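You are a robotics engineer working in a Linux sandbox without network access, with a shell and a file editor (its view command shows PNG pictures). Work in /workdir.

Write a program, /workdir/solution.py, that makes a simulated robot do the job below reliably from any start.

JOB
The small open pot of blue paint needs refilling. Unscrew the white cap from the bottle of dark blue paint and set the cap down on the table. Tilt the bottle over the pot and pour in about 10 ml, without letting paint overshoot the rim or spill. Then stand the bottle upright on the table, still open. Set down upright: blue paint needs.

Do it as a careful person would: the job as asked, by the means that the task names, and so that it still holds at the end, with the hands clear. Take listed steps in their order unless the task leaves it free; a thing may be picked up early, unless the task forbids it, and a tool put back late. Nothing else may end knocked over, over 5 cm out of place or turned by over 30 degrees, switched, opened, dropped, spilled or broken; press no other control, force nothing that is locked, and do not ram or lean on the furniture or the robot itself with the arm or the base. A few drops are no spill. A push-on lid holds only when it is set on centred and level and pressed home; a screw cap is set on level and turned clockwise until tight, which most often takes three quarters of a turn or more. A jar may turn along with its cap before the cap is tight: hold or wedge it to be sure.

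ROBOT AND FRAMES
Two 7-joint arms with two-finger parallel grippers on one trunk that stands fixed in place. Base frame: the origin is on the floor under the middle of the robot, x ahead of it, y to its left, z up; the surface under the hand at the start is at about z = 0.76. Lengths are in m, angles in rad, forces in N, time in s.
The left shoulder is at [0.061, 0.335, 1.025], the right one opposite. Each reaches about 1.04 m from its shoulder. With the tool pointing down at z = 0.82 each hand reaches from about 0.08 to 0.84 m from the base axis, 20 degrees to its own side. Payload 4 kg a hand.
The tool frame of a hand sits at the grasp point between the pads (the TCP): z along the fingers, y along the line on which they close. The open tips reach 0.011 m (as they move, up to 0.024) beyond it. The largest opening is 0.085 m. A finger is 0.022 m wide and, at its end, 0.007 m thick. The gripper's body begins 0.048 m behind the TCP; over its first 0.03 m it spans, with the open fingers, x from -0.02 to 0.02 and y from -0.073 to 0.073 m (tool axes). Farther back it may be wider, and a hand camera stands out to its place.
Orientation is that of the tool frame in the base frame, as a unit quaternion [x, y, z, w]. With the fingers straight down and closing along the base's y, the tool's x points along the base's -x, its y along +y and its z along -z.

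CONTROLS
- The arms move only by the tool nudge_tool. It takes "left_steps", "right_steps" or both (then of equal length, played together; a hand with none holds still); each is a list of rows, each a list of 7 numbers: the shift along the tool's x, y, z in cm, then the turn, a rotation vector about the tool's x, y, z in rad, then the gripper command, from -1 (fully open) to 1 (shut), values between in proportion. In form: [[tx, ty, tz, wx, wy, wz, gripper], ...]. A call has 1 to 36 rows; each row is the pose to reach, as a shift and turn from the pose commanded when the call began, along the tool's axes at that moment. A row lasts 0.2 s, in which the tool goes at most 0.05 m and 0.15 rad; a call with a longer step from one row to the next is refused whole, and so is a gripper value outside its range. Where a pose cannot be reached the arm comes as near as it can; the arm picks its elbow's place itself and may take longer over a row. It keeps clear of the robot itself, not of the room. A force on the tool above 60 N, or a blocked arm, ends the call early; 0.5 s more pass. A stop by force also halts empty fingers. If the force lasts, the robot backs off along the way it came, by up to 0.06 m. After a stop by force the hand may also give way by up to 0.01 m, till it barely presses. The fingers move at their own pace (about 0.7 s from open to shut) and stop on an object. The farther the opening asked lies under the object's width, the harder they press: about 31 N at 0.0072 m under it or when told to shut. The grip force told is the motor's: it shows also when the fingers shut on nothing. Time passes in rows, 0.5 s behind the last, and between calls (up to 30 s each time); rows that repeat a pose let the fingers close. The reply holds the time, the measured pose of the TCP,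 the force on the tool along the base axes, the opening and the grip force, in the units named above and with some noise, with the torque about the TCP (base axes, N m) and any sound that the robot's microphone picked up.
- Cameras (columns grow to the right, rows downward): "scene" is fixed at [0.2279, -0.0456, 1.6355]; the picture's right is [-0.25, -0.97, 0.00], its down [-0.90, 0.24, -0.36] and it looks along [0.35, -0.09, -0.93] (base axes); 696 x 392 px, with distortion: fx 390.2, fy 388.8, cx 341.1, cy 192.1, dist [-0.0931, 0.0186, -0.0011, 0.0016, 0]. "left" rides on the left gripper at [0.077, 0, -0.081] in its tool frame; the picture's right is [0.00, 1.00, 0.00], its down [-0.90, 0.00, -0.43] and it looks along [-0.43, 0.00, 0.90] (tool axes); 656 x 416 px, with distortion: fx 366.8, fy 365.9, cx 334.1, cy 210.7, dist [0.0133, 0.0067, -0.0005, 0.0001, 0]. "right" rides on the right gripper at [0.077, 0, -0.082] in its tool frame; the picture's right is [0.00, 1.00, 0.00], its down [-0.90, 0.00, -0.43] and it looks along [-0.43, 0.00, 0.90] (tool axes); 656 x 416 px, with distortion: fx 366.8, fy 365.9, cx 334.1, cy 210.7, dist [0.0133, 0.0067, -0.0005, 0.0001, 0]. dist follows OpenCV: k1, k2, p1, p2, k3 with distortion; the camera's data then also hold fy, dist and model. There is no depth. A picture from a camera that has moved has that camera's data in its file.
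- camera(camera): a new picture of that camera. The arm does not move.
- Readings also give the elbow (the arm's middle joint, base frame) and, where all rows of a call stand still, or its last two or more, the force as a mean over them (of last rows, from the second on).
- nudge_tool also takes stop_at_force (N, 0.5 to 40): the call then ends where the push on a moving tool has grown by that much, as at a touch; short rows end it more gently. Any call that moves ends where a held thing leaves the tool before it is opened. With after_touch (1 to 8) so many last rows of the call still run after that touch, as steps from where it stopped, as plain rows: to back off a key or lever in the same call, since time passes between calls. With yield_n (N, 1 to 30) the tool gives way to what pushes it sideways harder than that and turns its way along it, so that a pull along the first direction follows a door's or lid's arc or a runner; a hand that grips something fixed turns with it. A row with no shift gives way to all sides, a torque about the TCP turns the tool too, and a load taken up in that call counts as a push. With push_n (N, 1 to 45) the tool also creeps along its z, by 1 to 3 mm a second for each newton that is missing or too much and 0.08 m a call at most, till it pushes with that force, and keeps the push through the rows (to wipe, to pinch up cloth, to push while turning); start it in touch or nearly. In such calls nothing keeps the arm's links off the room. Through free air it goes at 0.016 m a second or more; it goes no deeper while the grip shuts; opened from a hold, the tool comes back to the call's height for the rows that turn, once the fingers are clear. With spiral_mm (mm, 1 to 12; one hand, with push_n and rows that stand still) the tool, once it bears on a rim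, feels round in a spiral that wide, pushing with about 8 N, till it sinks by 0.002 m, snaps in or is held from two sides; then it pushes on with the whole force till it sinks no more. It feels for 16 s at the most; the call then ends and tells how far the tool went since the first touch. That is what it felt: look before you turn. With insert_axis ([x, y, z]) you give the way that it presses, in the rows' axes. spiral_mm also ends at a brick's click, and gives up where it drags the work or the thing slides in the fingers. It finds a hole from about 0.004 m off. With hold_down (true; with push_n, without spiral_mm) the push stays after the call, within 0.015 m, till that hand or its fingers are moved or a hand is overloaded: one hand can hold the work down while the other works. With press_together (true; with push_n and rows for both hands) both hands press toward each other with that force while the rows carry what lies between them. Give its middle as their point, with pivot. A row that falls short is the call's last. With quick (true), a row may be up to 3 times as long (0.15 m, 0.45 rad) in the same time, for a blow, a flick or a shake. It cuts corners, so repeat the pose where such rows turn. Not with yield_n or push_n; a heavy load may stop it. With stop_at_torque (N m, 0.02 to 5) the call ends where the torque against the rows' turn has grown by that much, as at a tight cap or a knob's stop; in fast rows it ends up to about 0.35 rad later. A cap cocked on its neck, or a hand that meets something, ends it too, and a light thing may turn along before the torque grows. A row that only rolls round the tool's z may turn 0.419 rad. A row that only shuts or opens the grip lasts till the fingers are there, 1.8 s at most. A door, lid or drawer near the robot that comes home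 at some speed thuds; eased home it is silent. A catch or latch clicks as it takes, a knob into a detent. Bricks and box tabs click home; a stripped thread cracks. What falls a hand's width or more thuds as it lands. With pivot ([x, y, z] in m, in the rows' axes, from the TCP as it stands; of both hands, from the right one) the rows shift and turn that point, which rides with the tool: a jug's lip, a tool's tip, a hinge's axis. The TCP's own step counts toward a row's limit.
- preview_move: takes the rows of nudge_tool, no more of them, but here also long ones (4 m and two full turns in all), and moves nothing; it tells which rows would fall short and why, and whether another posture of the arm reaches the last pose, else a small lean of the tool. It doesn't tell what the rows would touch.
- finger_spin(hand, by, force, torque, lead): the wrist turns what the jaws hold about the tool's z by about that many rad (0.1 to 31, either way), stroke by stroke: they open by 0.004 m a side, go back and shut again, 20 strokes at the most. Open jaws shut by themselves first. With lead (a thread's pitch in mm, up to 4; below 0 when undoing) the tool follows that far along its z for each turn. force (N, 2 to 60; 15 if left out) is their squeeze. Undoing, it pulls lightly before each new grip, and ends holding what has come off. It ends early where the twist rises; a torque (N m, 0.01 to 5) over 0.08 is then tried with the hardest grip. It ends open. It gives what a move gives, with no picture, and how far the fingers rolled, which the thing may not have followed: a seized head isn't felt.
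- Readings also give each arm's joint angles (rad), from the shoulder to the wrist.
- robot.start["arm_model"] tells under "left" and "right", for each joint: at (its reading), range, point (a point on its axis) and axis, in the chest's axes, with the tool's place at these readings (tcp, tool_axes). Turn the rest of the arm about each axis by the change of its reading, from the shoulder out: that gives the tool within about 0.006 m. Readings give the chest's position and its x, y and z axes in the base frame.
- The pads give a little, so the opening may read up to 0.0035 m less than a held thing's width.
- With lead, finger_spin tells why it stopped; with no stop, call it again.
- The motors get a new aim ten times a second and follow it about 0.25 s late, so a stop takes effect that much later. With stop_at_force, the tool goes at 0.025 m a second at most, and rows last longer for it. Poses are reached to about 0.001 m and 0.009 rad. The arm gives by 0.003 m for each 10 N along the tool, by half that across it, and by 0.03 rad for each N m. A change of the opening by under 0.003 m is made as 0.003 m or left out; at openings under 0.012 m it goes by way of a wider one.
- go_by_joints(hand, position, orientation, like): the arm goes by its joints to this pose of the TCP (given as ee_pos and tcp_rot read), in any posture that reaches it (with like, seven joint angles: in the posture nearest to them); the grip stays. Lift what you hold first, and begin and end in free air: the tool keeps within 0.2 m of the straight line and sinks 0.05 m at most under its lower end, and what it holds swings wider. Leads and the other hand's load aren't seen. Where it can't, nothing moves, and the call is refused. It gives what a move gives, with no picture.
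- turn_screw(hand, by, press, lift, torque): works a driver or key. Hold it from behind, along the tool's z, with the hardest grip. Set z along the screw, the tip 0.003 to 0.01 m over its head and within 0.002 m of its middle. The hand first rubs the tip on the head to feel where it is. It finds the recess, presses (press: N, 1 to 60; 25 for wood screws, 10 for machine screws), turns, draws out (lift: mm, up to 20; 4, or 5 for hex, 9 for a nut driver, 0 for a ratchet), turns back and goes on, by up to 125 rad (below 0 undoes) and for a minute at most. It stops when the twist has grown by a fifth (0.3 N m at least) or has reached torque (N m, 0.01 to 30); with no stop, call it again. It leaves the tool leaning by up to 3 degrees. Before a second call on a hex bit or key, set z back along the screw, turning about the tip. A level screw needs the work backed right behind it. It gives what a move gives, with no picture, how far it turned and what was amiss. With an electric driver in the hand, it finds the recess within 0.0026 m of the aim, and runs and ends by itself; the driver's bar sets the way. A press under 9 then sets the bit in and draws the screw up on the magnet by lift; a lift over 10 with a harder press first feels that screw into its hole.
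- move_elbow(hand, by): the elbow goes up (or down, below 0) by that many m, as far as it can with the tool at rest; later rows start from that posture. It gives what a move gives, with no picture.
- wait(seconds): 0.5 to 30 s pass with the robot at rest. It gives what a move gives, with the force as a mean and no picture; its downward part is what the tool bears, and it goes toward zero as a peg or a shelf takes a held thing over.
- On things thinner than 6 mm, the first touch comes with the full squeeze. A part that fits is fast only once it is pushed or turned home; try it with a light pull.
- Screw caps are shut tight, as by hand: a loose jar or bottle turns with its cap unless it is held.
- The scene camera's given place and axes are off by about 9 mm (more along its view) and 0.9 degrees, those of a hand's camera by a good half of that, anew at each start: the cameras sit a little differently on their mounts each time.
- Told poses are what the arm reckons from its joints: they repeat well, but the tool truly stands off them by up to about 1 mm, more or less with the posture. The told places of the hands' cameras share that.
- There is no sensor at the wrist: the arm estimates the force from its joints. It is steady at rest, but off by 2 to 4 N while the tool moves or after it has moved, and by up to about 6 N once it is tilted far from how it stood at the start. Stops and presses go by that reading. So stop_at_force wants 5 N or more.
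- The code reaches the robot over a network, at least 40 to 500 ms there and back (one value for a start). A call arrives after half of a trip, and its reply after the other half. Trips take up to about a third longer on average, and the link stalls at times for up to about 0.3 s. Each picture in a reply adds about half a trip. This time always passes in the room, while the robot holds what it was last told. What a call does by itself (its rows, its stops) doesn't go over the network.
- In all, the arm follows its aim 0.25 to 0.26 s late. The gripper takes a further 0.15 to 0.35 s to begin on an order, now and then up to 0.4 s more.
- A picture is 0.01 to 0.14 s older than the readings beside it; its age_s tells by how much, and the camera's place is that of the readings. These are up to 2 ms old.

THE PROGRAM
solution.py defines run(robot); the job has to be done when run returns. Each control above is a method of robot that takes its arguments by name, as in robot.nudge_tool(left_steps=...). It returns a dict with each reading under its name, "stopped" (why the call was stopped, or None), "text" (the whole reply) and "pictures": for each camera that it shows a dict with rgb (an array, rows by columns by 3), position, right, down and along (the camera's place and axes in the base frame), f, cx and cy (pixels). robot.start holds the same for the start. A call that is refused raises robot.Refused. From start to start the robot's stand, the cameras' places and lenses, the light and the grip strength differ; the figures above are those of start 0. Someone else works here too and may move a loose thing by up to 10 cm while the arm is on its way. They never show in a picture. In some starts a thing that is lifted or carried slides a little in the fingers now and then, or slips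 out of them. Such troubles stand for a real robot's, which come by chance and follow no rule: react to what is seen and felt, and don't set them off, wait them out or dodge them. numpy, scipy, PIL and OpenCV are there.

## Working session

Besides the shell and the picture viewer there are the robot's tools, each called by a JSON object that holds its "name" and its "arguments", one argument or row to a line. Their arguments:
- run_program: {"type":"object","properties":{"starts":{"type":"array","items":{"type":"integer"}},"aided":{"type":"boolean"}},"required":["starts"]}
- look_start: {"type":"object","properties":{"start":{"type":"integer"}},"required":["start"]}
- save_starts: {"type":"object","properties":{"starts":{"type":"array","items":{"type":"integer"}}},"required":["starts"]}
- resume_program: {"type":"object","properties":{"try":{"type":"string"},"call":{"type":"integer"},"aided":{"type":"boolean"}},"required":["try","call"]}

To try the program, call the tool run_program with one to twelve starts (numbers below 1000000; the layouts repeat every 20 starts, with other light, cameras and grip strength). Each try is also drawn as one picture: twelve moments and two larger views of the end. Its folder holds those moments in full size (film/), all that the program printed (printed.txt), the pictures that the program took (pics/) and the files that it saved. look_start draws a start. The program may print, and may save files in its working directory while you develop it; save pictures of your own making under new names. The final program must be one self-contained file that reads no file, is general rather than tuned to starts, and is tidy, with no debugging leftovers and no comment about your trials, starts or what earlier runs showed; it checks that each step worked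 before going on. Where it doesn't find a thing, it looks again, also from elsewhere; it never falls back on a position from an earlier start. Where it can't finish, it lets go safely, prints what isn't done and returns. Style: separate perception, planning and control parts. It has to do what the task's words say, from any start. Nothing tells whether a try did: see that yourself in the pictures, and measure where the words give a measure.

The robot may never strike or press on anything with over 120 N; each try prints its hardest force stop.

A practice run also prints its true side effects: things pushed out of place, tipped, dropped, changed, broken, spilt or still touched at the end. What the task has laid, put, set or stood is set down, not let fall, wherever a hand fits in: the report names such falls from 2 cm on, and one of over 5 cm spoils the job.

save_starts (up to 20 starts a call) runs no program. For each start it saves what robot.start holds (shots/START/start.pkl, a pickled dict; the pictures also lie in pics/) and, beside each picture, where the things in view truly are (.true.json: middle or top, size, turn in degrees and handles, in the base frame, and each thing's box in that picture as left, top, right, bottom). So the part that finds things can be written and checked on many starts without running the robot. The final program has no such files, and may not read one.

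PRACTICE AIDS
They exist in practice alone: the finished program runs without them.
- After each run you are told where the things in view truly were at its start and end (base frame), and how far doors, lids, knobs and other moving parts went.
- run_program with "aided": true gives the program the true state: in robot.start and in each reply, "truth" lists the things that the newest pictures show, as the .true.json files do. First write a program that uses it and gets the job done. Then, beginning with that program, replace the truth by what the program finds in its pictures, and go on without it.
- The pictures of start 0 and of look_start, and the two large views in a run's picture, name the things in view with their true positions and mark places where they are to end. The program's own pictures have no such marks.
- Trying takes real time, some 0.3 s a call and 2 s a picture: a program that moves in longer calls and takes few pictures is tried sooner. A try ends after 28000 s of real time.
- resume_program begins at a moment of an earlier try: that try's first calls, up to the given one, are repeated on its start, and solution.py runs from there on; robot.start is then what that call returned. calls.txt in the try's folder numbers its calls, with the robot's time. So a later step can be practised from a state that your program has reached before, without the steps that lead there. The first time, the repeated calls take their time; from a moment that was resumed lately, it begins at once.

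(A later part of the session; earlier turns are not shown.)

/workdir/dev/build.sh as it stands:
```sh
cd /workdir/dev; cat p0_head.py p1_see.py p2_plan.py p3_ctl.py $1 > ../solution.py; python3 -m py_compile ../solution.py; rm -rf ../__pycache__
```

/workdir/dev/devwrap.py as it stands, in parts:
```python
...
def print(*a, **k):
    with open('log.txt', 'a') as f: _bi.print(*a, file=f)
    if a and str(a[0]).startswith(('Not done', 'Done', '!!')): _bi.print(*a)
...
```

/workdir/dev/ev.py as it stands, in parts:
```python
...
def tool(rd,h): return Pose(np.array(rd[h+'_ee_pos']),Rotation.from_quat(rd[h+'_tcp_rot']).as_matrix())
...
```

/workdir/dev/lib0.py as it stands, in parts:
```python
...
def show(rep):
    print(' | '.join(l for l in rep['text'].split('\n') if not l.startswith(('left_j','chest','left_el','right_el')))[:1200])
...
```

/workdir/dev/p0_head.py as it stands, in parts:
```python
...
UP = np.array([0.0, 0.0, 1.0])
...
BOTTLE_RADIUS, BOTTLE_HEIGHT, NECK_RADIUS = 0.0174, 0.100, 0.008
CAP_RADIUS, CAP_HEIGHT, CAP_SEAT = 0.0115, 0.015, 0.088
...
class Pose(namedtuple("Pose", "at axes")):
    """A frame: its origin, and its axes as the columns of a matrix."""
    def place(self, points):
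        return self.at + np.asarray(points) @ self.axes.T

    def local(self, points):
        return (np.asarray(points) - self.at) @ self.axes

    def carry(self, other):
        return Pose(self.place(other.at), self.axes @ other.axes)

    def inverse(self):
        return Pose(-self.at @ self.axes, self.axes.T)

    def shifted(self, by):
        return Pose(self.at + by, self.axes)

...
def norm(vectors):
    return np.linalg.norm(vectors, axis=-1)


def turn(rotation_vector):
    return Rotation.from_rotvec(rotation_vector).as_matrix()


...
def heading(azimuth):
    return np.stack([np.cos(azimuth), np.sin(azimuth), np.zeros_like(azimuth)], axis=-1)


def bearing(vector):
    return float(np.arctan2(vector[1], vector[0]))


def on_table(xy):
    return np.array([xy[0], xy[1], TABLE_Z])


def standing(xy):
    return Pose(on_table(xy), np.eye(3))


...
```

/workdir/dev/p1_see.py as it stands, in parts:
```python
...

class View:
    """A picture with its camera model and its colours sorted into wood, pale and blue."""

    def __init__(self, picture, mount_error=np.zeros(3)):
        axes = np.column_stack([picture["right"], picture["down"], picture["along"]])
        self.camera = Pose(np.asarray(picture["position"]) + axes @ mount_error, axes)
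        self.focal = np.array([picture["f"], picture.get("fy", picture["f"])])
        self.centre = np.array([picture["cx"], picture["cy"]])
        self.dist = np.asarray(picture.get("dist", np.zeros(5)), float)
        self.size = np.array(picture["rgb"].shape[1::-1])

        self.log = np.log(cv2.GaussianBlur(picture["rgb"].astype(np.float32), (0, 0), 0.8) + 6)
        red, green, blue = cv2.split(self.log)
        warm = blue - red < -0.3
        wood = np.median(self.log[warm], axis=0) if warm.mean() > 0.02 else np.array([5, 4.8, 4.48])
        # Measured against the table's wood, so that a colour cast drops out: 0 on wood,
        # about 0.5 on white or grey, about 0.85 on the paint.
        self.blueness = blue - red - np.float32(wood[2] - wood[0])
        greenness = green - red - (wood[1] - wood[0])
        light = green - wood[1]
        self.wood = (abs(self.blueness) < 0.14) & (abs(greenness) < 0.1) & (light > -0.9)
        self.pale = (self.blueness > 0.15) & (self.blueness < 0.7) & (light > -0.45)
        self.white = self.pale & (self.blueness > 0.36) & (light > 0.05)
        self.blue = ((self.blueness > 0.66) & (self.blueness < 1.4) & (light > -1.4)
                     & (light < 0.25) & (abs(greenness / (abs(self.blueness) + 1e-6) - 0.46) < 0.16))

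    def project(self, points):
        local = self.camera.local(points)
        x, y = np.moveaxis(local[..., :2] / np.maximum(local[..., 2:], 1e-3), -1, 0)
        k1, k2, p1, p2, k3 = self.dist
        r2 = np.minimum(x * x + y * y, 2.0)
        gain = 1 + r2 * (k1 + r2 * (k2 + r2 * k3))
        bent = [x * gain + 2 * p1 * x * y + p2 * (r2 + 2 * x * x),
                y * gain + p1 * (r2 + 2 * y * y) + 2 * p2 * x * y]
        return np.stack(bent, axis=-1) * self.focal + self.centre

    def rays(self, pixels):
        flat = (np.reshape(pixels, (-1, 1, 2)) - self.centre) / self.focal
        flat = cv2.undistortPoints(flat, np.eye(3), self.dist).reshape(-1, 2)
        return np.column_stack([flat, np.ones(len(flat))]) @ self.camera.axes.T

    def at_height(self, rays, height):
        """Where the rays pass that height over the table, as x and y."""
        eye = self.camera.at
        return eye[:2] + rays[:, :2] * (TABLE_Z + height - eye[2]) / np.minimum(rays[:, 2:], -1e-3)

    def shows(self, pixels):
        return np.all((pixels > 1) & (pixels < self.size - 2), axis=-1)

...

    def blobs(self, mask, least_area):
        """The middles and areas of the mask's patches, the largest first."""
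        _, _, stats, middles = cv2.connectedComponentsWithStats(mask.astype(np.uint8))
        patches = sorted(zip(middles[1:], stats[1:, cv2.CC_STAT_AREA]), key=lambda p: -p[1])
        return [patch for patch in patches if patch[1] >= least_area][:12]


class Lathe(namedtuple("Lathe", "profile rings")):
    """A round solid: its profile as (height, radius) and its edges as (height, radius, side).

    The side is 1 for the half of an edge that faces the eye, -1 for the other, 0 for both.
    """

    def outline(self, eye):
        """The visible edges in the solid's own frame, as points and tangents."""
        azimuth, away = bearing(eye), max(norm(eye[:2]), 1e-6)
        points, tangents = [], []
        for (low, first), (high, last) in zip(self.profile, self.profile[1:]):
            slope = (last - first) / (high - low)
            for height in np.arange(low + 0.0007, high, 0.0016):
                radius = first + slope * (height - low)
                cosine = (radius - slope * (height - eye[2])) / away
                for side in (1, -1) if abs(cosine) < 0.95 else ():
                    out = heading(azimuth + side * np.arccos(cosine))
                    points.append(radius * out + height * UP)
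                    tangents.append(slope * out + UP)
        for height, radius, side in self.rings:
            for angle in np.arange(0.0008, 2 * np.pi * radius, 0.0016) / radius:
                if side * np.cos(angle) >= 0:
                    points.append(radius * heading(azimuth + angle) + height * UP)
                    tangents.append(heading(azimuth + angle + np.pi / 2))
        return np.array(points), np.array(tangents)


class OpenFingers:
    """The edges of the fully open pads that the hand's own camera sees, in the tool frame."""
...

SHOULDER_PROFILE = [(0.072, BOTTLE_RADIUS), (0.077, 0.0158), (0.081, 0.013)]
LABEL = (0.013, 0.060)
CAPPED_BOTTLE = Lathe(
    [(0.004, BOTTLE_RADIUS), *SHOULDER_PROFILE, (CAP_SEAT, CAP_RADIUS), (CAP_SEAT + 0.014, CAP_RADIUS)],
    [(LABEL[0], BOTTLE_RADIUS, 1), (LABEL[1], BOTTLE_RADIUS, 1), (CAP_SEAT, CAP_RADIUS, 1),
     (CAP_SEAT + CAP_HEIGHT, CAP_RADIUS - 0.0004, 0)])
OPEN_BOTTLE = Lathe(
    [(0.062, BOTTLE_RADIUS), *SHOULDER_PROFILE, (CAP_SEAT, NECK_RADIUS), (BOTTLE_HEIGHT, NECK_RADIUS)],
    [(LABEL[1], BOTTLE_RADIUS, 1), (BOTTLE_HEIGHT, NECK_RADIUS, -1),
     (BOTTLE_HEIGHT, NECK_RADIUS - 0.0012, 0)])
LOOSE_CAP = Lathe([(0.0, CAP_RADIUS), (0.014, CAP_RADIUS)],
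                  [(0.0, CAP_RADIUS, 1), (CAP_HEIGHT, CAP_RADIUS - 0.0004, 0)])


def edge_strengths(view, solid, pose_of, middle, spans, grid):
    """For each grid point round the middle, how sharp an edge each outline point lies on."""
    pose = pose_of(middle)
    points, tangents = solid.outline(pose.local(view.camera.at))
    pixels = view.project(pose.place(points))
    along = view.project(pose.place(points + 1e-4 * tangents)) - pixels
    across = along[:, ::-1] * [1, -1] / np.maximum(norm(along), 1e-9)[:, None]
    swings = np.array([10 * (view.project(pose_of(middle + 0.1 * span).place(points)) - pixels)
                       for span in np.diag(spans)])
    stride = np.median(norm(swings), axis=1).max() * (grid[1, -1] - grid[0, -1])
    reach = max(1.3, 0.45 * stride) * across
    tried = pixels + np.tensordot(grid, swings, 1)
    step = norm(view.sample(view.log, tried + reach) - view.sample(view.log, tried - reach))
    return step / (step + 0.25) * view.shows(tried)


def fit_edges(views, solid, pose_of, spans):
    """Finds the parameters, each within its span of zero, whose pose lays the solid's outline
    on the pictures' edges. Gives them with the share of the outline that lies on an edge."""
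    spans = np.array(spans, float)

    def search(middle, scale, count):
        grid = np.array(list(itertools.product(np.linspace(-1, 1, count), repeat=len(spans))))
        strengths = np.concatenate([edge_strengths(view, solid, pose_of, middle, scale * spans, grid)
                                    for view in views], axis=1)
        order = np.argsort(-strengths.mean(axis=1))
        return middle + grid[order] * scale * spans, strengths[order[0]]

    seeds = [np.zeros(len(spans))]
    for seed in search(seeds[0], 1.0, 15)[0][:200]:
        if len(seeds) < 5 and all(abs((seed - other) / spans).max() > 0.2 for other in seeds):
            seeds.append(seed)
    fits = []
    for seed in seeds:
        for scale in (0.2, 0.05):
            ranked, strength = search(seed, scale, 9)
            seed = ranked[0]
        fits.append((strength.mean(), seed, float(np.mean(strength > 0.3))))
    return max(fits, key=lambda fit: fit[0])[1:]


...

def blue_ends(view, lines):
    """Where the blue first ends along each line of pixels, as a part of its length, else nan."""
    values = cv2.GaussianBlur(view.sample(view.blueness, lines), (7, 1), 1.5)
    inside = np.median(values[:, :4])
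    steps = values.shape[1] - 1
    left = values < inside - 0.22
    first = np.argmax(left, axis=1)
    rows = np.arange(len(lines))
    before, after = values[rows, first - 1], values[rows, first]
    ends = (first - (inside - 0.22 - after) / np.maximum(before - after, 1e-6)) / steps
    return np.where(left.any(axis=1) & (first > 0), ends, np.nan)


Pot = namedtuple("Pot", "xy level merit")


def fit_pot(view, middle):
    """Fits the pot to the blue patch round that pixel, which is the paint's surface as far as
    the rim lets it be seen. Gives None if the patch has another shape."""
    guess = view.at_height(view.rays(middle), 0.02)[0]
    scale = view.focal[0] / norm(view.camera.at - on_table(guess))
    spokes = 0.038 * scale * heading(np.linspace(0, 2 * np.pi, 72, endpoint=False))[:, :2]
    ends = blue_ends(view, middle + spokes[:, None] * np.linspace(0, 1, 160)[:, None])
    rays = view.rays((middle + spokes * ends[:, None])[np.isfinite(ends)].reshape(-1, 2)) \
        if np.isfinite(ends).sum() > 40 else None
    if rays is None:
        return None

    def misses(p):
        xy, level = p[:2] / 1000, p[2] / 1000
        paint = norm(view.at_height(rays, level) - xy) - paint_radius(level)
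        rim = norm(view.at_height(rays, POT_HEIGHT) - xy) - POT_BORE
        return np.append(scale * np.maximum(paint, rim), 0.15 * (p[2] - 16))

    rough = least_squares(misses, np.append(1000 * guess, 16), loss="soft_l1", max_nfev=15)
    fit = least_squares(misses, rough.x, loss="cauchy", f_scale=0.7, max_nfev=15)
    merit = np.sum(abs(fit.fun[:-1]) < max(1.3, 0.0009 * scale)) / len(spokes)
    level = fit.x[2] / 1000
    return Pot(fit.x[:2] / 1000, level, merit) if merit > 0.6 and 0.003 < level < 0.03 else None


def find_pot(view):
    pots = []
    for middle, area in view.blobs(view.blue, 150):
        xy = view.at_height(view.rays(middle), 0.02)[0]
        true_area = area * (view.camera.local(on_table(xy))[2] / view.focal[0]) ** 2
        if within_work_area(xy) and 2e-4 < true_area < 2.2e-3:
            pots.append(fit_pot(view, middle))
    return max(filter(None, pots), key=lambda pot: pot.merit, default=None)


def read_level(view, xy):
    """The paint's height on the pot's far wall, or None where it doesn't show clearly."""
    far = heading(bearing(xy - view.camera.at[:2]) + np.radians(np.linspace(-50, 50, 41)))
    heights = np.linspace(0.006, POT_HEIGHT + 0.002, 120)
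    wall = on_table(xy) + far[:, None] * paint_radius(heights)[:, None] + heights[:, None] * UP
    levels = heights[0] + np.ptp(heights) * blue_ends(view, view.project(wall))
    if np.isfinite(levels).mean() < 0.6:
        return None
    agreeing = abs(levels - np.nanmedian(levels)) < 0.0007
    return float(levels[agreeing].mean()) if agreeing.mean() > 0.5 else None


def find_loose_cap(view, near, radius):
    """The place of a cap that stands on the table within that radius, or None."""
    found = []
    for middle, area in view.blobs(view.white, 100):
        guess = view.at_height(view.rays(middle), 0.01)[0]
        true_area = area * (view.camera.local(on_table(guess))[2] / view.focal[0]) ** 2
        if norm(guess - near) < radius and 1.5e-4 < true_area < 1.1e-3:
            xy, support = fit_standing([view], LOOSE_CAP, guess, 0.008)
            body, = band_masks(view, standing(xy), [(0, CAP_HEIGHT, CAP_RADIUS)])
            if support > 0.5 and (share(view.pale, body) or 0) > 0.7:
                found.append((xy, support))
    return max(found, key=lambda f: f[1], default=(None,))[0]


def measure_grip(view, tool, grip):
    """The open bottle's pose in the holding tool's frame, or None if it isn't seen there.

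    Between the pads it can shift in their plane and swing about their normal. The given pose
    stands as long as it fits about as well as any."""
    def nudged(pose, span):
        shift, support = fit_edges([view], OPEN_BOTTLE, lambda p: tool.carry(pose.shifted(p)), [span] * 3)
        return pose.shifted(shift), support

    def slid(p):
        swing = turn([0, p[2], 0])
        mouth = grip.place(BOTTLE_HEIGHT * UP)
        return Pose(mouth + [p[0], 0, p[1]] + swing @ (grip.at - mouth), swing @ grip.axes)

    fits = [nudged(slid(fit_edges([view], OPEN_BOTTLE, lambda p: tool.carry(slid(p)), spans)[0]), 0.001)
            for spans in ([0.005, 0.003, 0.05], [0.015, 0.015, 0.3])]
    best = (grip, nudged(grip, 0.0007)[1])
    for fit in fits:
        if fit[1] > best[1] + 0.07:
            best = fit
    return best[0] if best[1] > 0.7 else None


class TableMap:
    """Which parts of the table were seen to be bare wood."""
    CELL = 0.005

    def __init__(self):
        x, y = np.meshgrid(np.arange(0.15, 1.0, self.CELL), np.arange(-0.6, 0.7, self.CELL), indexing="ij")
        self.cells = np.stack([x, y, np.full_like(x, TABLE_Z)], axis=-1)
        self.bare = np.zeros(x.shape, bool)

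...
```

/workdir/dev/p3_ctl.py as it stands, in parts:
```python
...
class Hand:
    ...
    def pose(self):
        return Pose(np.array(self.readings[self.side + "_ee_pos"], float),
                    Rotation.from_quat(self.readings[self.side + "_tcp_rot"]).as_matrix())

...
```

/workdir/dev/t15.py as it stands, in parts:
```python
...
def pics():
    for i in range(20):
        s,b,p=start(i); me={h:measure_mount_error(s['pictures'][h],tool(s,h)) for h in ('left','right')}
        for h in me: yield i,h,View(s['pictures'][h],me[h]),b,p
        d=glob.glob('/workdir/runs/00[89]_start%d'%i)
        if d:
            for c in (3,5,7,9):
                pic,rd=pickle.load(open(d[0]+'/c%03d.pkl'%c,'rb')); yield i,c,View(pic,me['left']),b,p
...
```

View /workdir/pics/z.png

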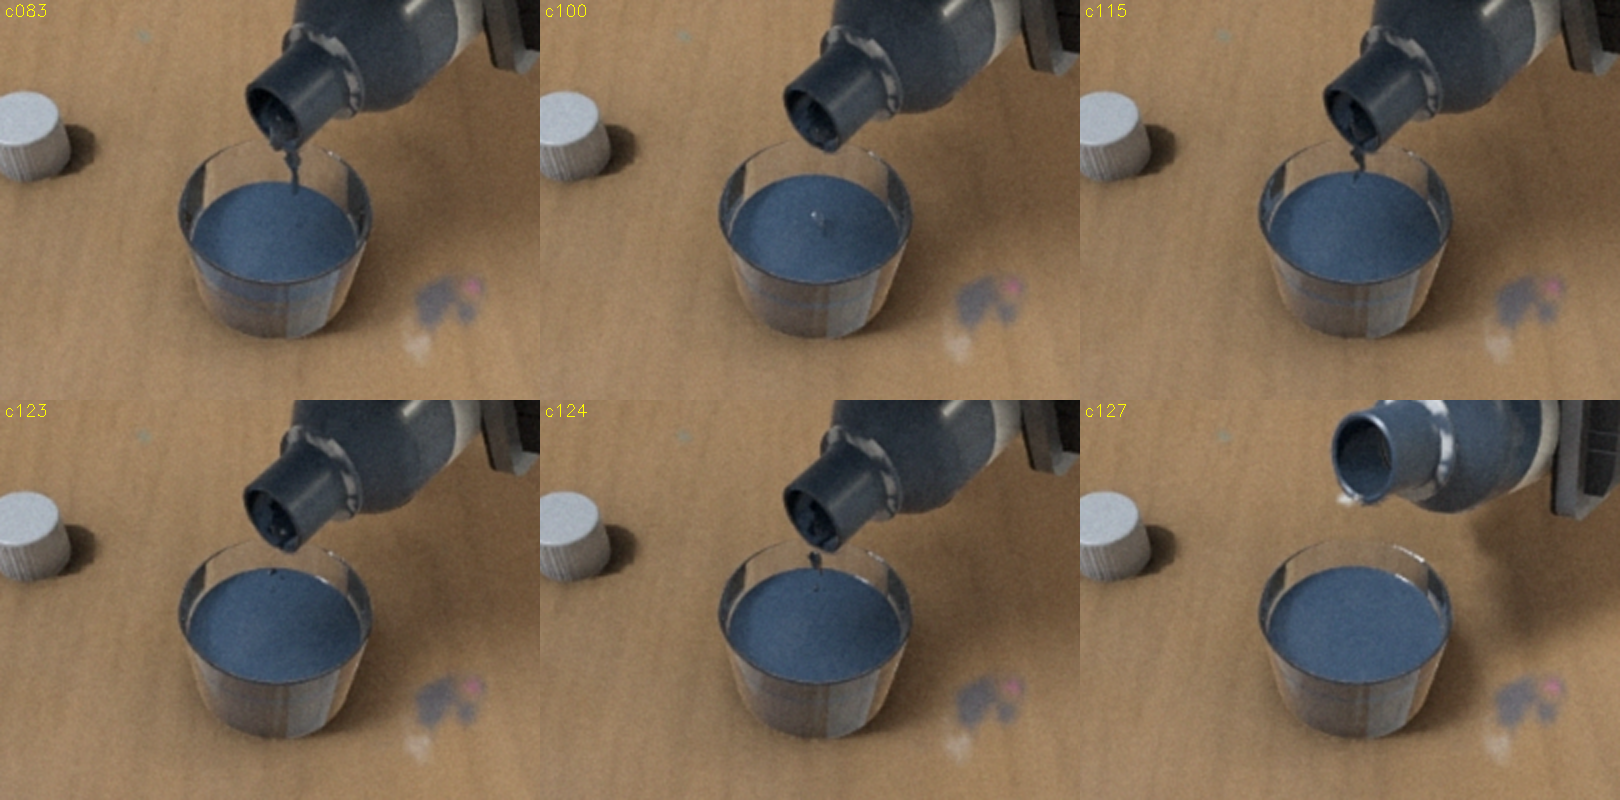

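```bash
cd /workdir/dev; mkdir -p old; cp p?_*.py old/; python3 - <<'E'
s=open('p0_head.py').read()
s=s.replace('''def standing(xy):
    return Pose(on_table(xy), np.eye(3))
''','''def standing(xy, azimuth=0.0):
    """The pose of a round thing on its foot. Its x axis is the way that a holding hand points."""
    return Pose(on_table(xy), turn(azimuth * UP))


def lying(xy, azimuth, radius, length):
    """The pose of a round thing on its side, with its middle at xy and its top toward the azimuth."""
    return Pose(on_table(xy) + radius * UP - length / 2 * heading(azimuth),
                turn(azimuth * UP) @ turn([0, np.pi / 2, 0]))


def is_upright(pose):
    return pose.axes[2, 2] > 0.9
''')
open('p0_head.py','w').write(s)

s=open('p1_see.py').read()
s=s.replace('''    """A picture with its camera model and its colours sorted into wood, pale and blue."""''','''    """A picture with its camera model and its colours sorted into wood, white and blue."""''')
a=s.index("        light = green - wood[1]"); b=s.index("    def project")
s=s[:a]+'''        self.light = green - wood[1]
        self.wood = (abs(self.blueness) < 0.14) & (abs(greenness) < 0.1) & (self.light > -0.9)
        self.white = (abs(self.blueness - 0.53) < 0.17) & (self.light > -0.15)
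        self.blue = ((abs(self.blueness - 1.03) < 0.37) & (abs(self.light + 0.57) < 0.83)
                     & (abs(greenness / (abs(self.blueness) + 1e-6) - 0.46) < 0.16))

'''+s[b:]
a=s.index("    def blobs"); b=s.index("class Lathe")
s=s[:a]+'''    def patches(self, mask, height, least_area, most_area):
        """The mask's patches over the work area that have such a true area if they are at that
        height, the largest first, each as its middle pixel and its place."""
        _, _, stats, middles = cv2.connectedComponentsWithStats(mask.astype(np.uint8))
        found = []
        for number in 1 + np.argsort(-stats[1:, cv2.CC_STAT_AREA])[:20]:
            pixels, xy = stats[number, cv2.CC_STAT_AREA], self.at_height(self.rays(middles[number]), height)[0]
            area = pixels * (self.camera.local(on_table(xy) + height * UP)[2] / self.focal[0]) ** 2
            if pixels > 50 and least_area < area < most_area and 0.2 < xy[0] < 0.95 and abs(xy[1]) < 0.6:
                found.append((middles[number], xy))
        return found

    def band_colours(self, pose, bands):
        """The blueness and light of each (low, high, radius) band of a round thing, or nan where
        it doesn't show. Later bands hide earlier ones."""
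        canvas = np.zeros(self.size[::-1], np.uint8)
        for number, (low, high, radius) in enumerate(bands, 1):
            rims = np.concatenate([radius * RING + low * UP, radius * RING + high * UP])
            hull = cv2.convexHull(np.round(self.project(pose.place(rims))).astype(np.int32))
            cv2.fillConvexPoly(canvas, hull, number)
        regions = [canvas == number for number in range(1, len(bands) + 1)]
        return [Colour(*(np.median(image[region]) if region.sum() >= 15 else np.nan
                         for image in (self.blueness, self.light))) for region in regions]


'''+s[b:]
s=s.replace('''class View:''','''Colour = namedtuple("Colour", "blueness light")
Sighting = namedtuple("Sighting", "pose merit")
Pot = namedtuple("Pot", "xy level merit")


def best_of(findings):
    return max(filter(None, findings), key=lambda finding: finding.merit, default=None)


class View:''',1).replace('''Pot = namedtuple("Pot", "xy level merit")


def fit_pot''','def fit_pot')
a=s.index("SHOULDER_PROFILE ="); b=s.index("def edge_strengths")
s=s[:a]+'''LABEL = (0.013, 0.060)
SHOULDER_PROFILE = [(0.072, BOTTLE_RADIUS), (0.077, 0.0158), (0.081, 0.013)]
NECK_PROFILE = [(CAP_SEAT, NECK_RADIUS), (BOTTLE_HEIGHT, NECK_RADIUS)]
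LABEL_RINGS = [(height, BOTTLE_RADIUS, 1) for height in LABEL]
MOUTH_RINGS = [(BOTTLE_HEIGHT, NECK_RADIUS, -1), (BOTTLE_HEIGHT, NECK_RADIUS - 0.0012, 0)]
CAPPED_BOTTLE = Lathe(
    [(0.004, BOTTLE_RADIUS), *SHOULDER_PROFILE, (CAP_SEAT, CAP_RADIUS), (CAP_SEAT + 0.014, CAP_RADIUS)],
    [*LABEL_RINGS, (CAP_SEAT, CAP_RADIUS, 1), (CAP_SEAT + CAP_HEIGHT, CAP_RADIUS - 0.0004, 0)])
OPEN_BOTTLE = Lathe([(0.004, BOTTLE_RADIUS), *SHOULDER_PROFILE, *NECK_PROFILE], LABEL_RINGS + MOUTH_RINGS)
BOTTLE_ABOVE_FINGERS = Lathe([(0.062, BOTTLE_RADIUS), *SHOULDER_PROFILE, *NECK_PROFILE],
                             LABEL_RINGS[1:] + MOUTH_RINGS)
LOOSE_CAP = Lathe([(0.0, CAP_RADIUS), (0.014, CAP_RADIUS)],
                  [(0.0, CAP_RADIUS, 1), (CAP_HEIGHT, CAP_RADIUS - 0.0004, 0)])


'''+s[b:]
s=s.replace('''def fit_edges(views, solid, pose_of, spans):
    """Finds the parameters, each within its span of zero, whose pose lays the solid's outline
    on the pictures' edges. Gives them with the share of the outline that lies on an edge."""''','''def fit_edges(view, solid, pose_of, spans):
    """Finds the parameters, each within its span of zero, whose pose lays the solid's outline
    on the picture's edges. The merit is the share of the outline in view that lies on an edge."""''')
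s=s.replace('''        strengths = np.concatenate([edge_strengths(view, solid, pose_of, middle, scale * spans, grid)
                                    for view in views], axis=1)
''','''        strengths = edge_strengths(view, solid, pose_of, middle, scale * spans, grid)
''')
a=s.index("        fits.append((strength.mean()"); b=s.index("def blue_ends")
s=s[:a]+'''        fits.append((seed, strength))
    seed, strength = max(fits, key=lambda fit: fit[1].mean())
    return Sighting(pose_of(seed), np.sum(strength > 0.3) / max(np.sum(strength > 0), 0.6 * len(strength)))


def measure_mount_error(picture, tool):
    """How far the camera sits off its told place, in its own axes, judged by the open fingers."""
    view = View(picture)
    seen = fit_edges(view, OpenFingers(), lambda p: tool.shifted(view.camera.axes @ p), [0.012, 0.012, 0.016])
    return (tool.at - seen.pose.at) @ view.camera.axes if seen.merit > 0.7 else None


def fit_on_table(view, solid, guess, span):
    """Fits a standing or lying solid within that span of the guess."""
    if is_upright(guess):
        # The free height takes up what is left of the camera's error.
        seen = fit_edges(view, solid, guess.shifted, [span, span, 0.005])
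        return Sighting(Pose(on_table(seen.pose.at), guess.axes), seen.merit)
    middle = guess.place(solid.profile[-1][0] / 2 * UP)

    def rolled(p):
        swing = turn(p[2] * UP)
        return Pose(middle + [p[0], p[1], 0] + swing @ (guess.at - middle), swing @ guess.axes)

    return fit_edges(view, solid, rolled, [span, span, 0.3])


def bottle_colours(view, pose):
    """The colours of the bottle's label, shoulder and top, if it has that pose."""
    label, _, shoulder, _, top = view.band_colours(pose, [
        (*LABEL, 0.016), (LABEL[1], 0.072, BOTTLE_RADIUS), (0.072, 0.078, 0.015),
        (0.084, CAP_SEAT, CAP_RADIUS), (0.091, 0.099, 0.007)])
    return label, shoulder, top


def wears_cap(view, pose):
    _, shoulder, top = bottle_colours(view, pose)
    return top.blueness < 0.66 and top.light > shoulder.light + 0.1


def looks_like_bottle(view, pose):
    label, shoulder, _ = bottle_colours(view, pose)
    return shoulder.blueness > 0.58 and not label.blueness > shoulder.blueness - 0.2


def fit_bottle(view, capped, guess):
    """The bottle near the guess, or None."""
    seen = fit_on_table(view, CAPPED_BOTTLE if capped else OPEN_BOTTLE, guess, 0.018)
    genuine = looks_like_bottle(view, seen.pose) and (wears_cap(view, seen.pose) or not capped)
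    return seen if seen.merit > 0.7 and genuine else None


def find_bottle(view, capped):
    """The bottle, found by its blue shoulder: standing if there is one, else lying."""
    away = [xy + 0.008 * heading(bearing(xy - view.camera.at[:2]))[:2]
            for _, xy in view.patches(view.blue, 0.074, 4e-5, 2e-3)]
    seen = best_of(fit_bottle(view, capped, standing(xy)) for xy in away)
    if seen and seen.merit > 0.85:
        return seen
    fallen = [lying(xy - 0.027 * heading(azimuth)[:2], azimuth, BOTTLE_RADIUS, BOTTLE_HEIGHT)
              for _, xy in view.patches(view.blue, 0.025, 1e-4, 1.4e-3)
              for azimuth in np.radians(np.arange(0, 360, 30))]
    fallen = [guess for guess in fallen if bottle_colours(view, guess)[0].blueness > 0.15]
    return best_of([seen] + [fit_bottle(view, capped, guess) for guess in fallen[:24]])


'''+s[b:]
a=s.index("def find_pot"); b=s.index("def read_level")
s=s[:a]+'''def find_pot(view):
    return best_of(fit_pot(view, middle) for middle, _ in view.patches(view.blue, 0.02, 2e-4, 2.2e-3))


def pot_stays(view, xy):
    pot = fit_pot(view, view.project(on_table(xy) + 0.02 * UP))
    return pot is not None and norm(pot.xy - xy) < 0.004


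'''+s[b:]
a=s.index("def find_loose_cap"); b=s.index("class TableMap")
s=s[:a]+'''def find_loose_cap(view, near, radius):
    """The cap, standing or lying on the table within that radius, or None."""
    found = []
    for _, xy in view.patches(view.white, 0.012, 1e-4, 1.1e-3):
        if norm(xy - near) < radius:
            guesses = [standing(xy)] + [lying(xy, azimuth, CAP_RADIUS, CAP_HEIGHT)
                                        for azimuth in np.radians(np.arange(0, 360, 30))]
            for guess in guesses:
                seen = fit_on_table(view, LOOSE_CAP, guess, 0.008)
                body, = view.band_colours(seen.pose, [(0, CAP_HEIGHT, CAP_RADIUS)])
                if seen.merit > 0.75 and 0.3 < body.blueness < 0.7 and body.light > -0.4:
                    found.append(seen)
                    if is_upright(guess) and seen.merit > 0.9:
                        break
    return best_of(found)


def measure_grip(view, tool, grip):
    """The open bottle's pose in the holding tool's frame, or None if it isn't seen there.

    Between the pads it can shift in their plane and swing about their normal. A bigger change
    from the given pose is believed only if it fits clearly better than a smaller one."""
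    def fit(pose_of, spans):
        seen = fit_edges(view, BOTTLE_ABOVE_FINGERS, lambda p: tool.carry(pose_of(p)), spans)
        return Sighting(tool.inverse().carry(seen.pose), seen.merit)

    def slid(p):
        swing = turn([0, p[2], 0])
        mouth = grip.place(BOTTLE_HEIGHT * UP)
        return Pose(mouth + [p[0], 0, p[1]] + swing @ (grip.at - mouth), swing @ grip.axes)

    best = Sighting(grip, fit(grip.shifted, [0.0007] * 3).merit)
    for spans in (None, [0.005, 0.006, 0.12], [0.016, 0.018, 0.35]):
        if best.merit < 0.88:
            seen = fit(fit(slid, spans).pose.shifted, [0.001] * 3) if spans else fit(grip.shifted, [0.003] * 3)
            best = seen if seen.merit > best.merit + 0.06 else best
    return best.pose if best.merit > 0.7 else None


'''+s[b:]
open('p1_see.py','w').write(s)
s=open('p0_head.py').read()
s=s.replace('''def bearing(vector):''','''RING = heading(np.linspace(0, 2 * np.pi, 24, endpoint=False))


def bearing(vector):''')
open('p0_head.py','w').write(s)
E
cat > t19.py <<'E'
__name__='x'
exec(open('t15.py').read())
rows={};t0=time.process_time()
for i,h,v,b,p in pics():
    vis=v.shows(v.project(on_table(b)+0.1*UP))
    t=time.process_time(); s=find_bottle(v,True) if h in('left','right',3) else fit_bottle(v,True,standing(b+[0.005,-0.006])); t=time.process_time()-t
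    so=find_bottle(v,False) if h in('left','right') else None
    if so and norm(so.pose.at[:2]-b)>0.02: print('  false open',i,h,so.pose.at*1000,so.merit,is_upright(so.pose))
    if s is None or not is_upright(s.pose) or norm(s.pose.at[:2]-b)>0.012: print('MISS',i,h,vis,s and (s.pose.at*1000,s.merit),t); continue
    l,sh,top=bottle_colours(v,s.pose); q=find_pot(v) if h in('left','right') else 1
    if q is None: print('nopot',i,h)
    rows.setdefault(h,[]).append([*(1000*(s.pose.at[:2]-b)),100*s.merit,100*sh.blueness,100*l.blueness,100*top.blueness,100*(top.light-sh.light),t*1000])
for h,r in rows.items(): r=np.array(r); print(h,len(r),'min',np.nanmin(r,0),'max',np.nanmax(r,0))
E
python3 t19.py
```

```text
MISS 2 right False None 0.8444687299999991
  false open 4 left [ 901.1 -124.6  777.4] 0.7767857142857143 False
  false open 6 left [ 650.7 -129.9  777.4] 0.7854077253218884 False
MISS 6 right False None 1.272196369999996
nopot 14 left
MISS 17 right False None 0.8412566599999991
MISS 18 right False None 1.8560023299999955
left 20 min [ -4.6  -3.8  93.8  75.2  30.1  51.   58.6 781.1] max [   0.6    4.6  100.    87.5   43.6   57.2   84.3 1639.5]
right 16 min [  -6.6   -9.1   96.5   82.1   40.9   53.7   59.5 1107.6] max [   2.2    0.6  100.    87.5   44.9   57.    71.8 1259.8]
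3 18 min [  -3.6    0.8   97.3   71.    25.3   43.5   44.6 1168.5] max [   3.3    4.7   99.2   77.5   28.4   55.    92.7 1298.1]
5 18 min [ -2.5   0.4  96.9  68.   21.5  34.   20.6 390.7] max [  2.7   3.8  99.6  74.7  25.9  38.3  29.7 429.8]
7 18 min [ -1.8  -0.6  90.7  71.5  21.3  39.3  21.9 395.6] max [  2.    2.7  97.3  77.6  25.5  46.1  27.2 438.8]
9 18 min [ -2.   -1.3  77.5  72.8  23.2  43.8  20.5 391.9] max [  1.8   2.4  91.9  82.   25.6  54.   89.8 461.1]
```

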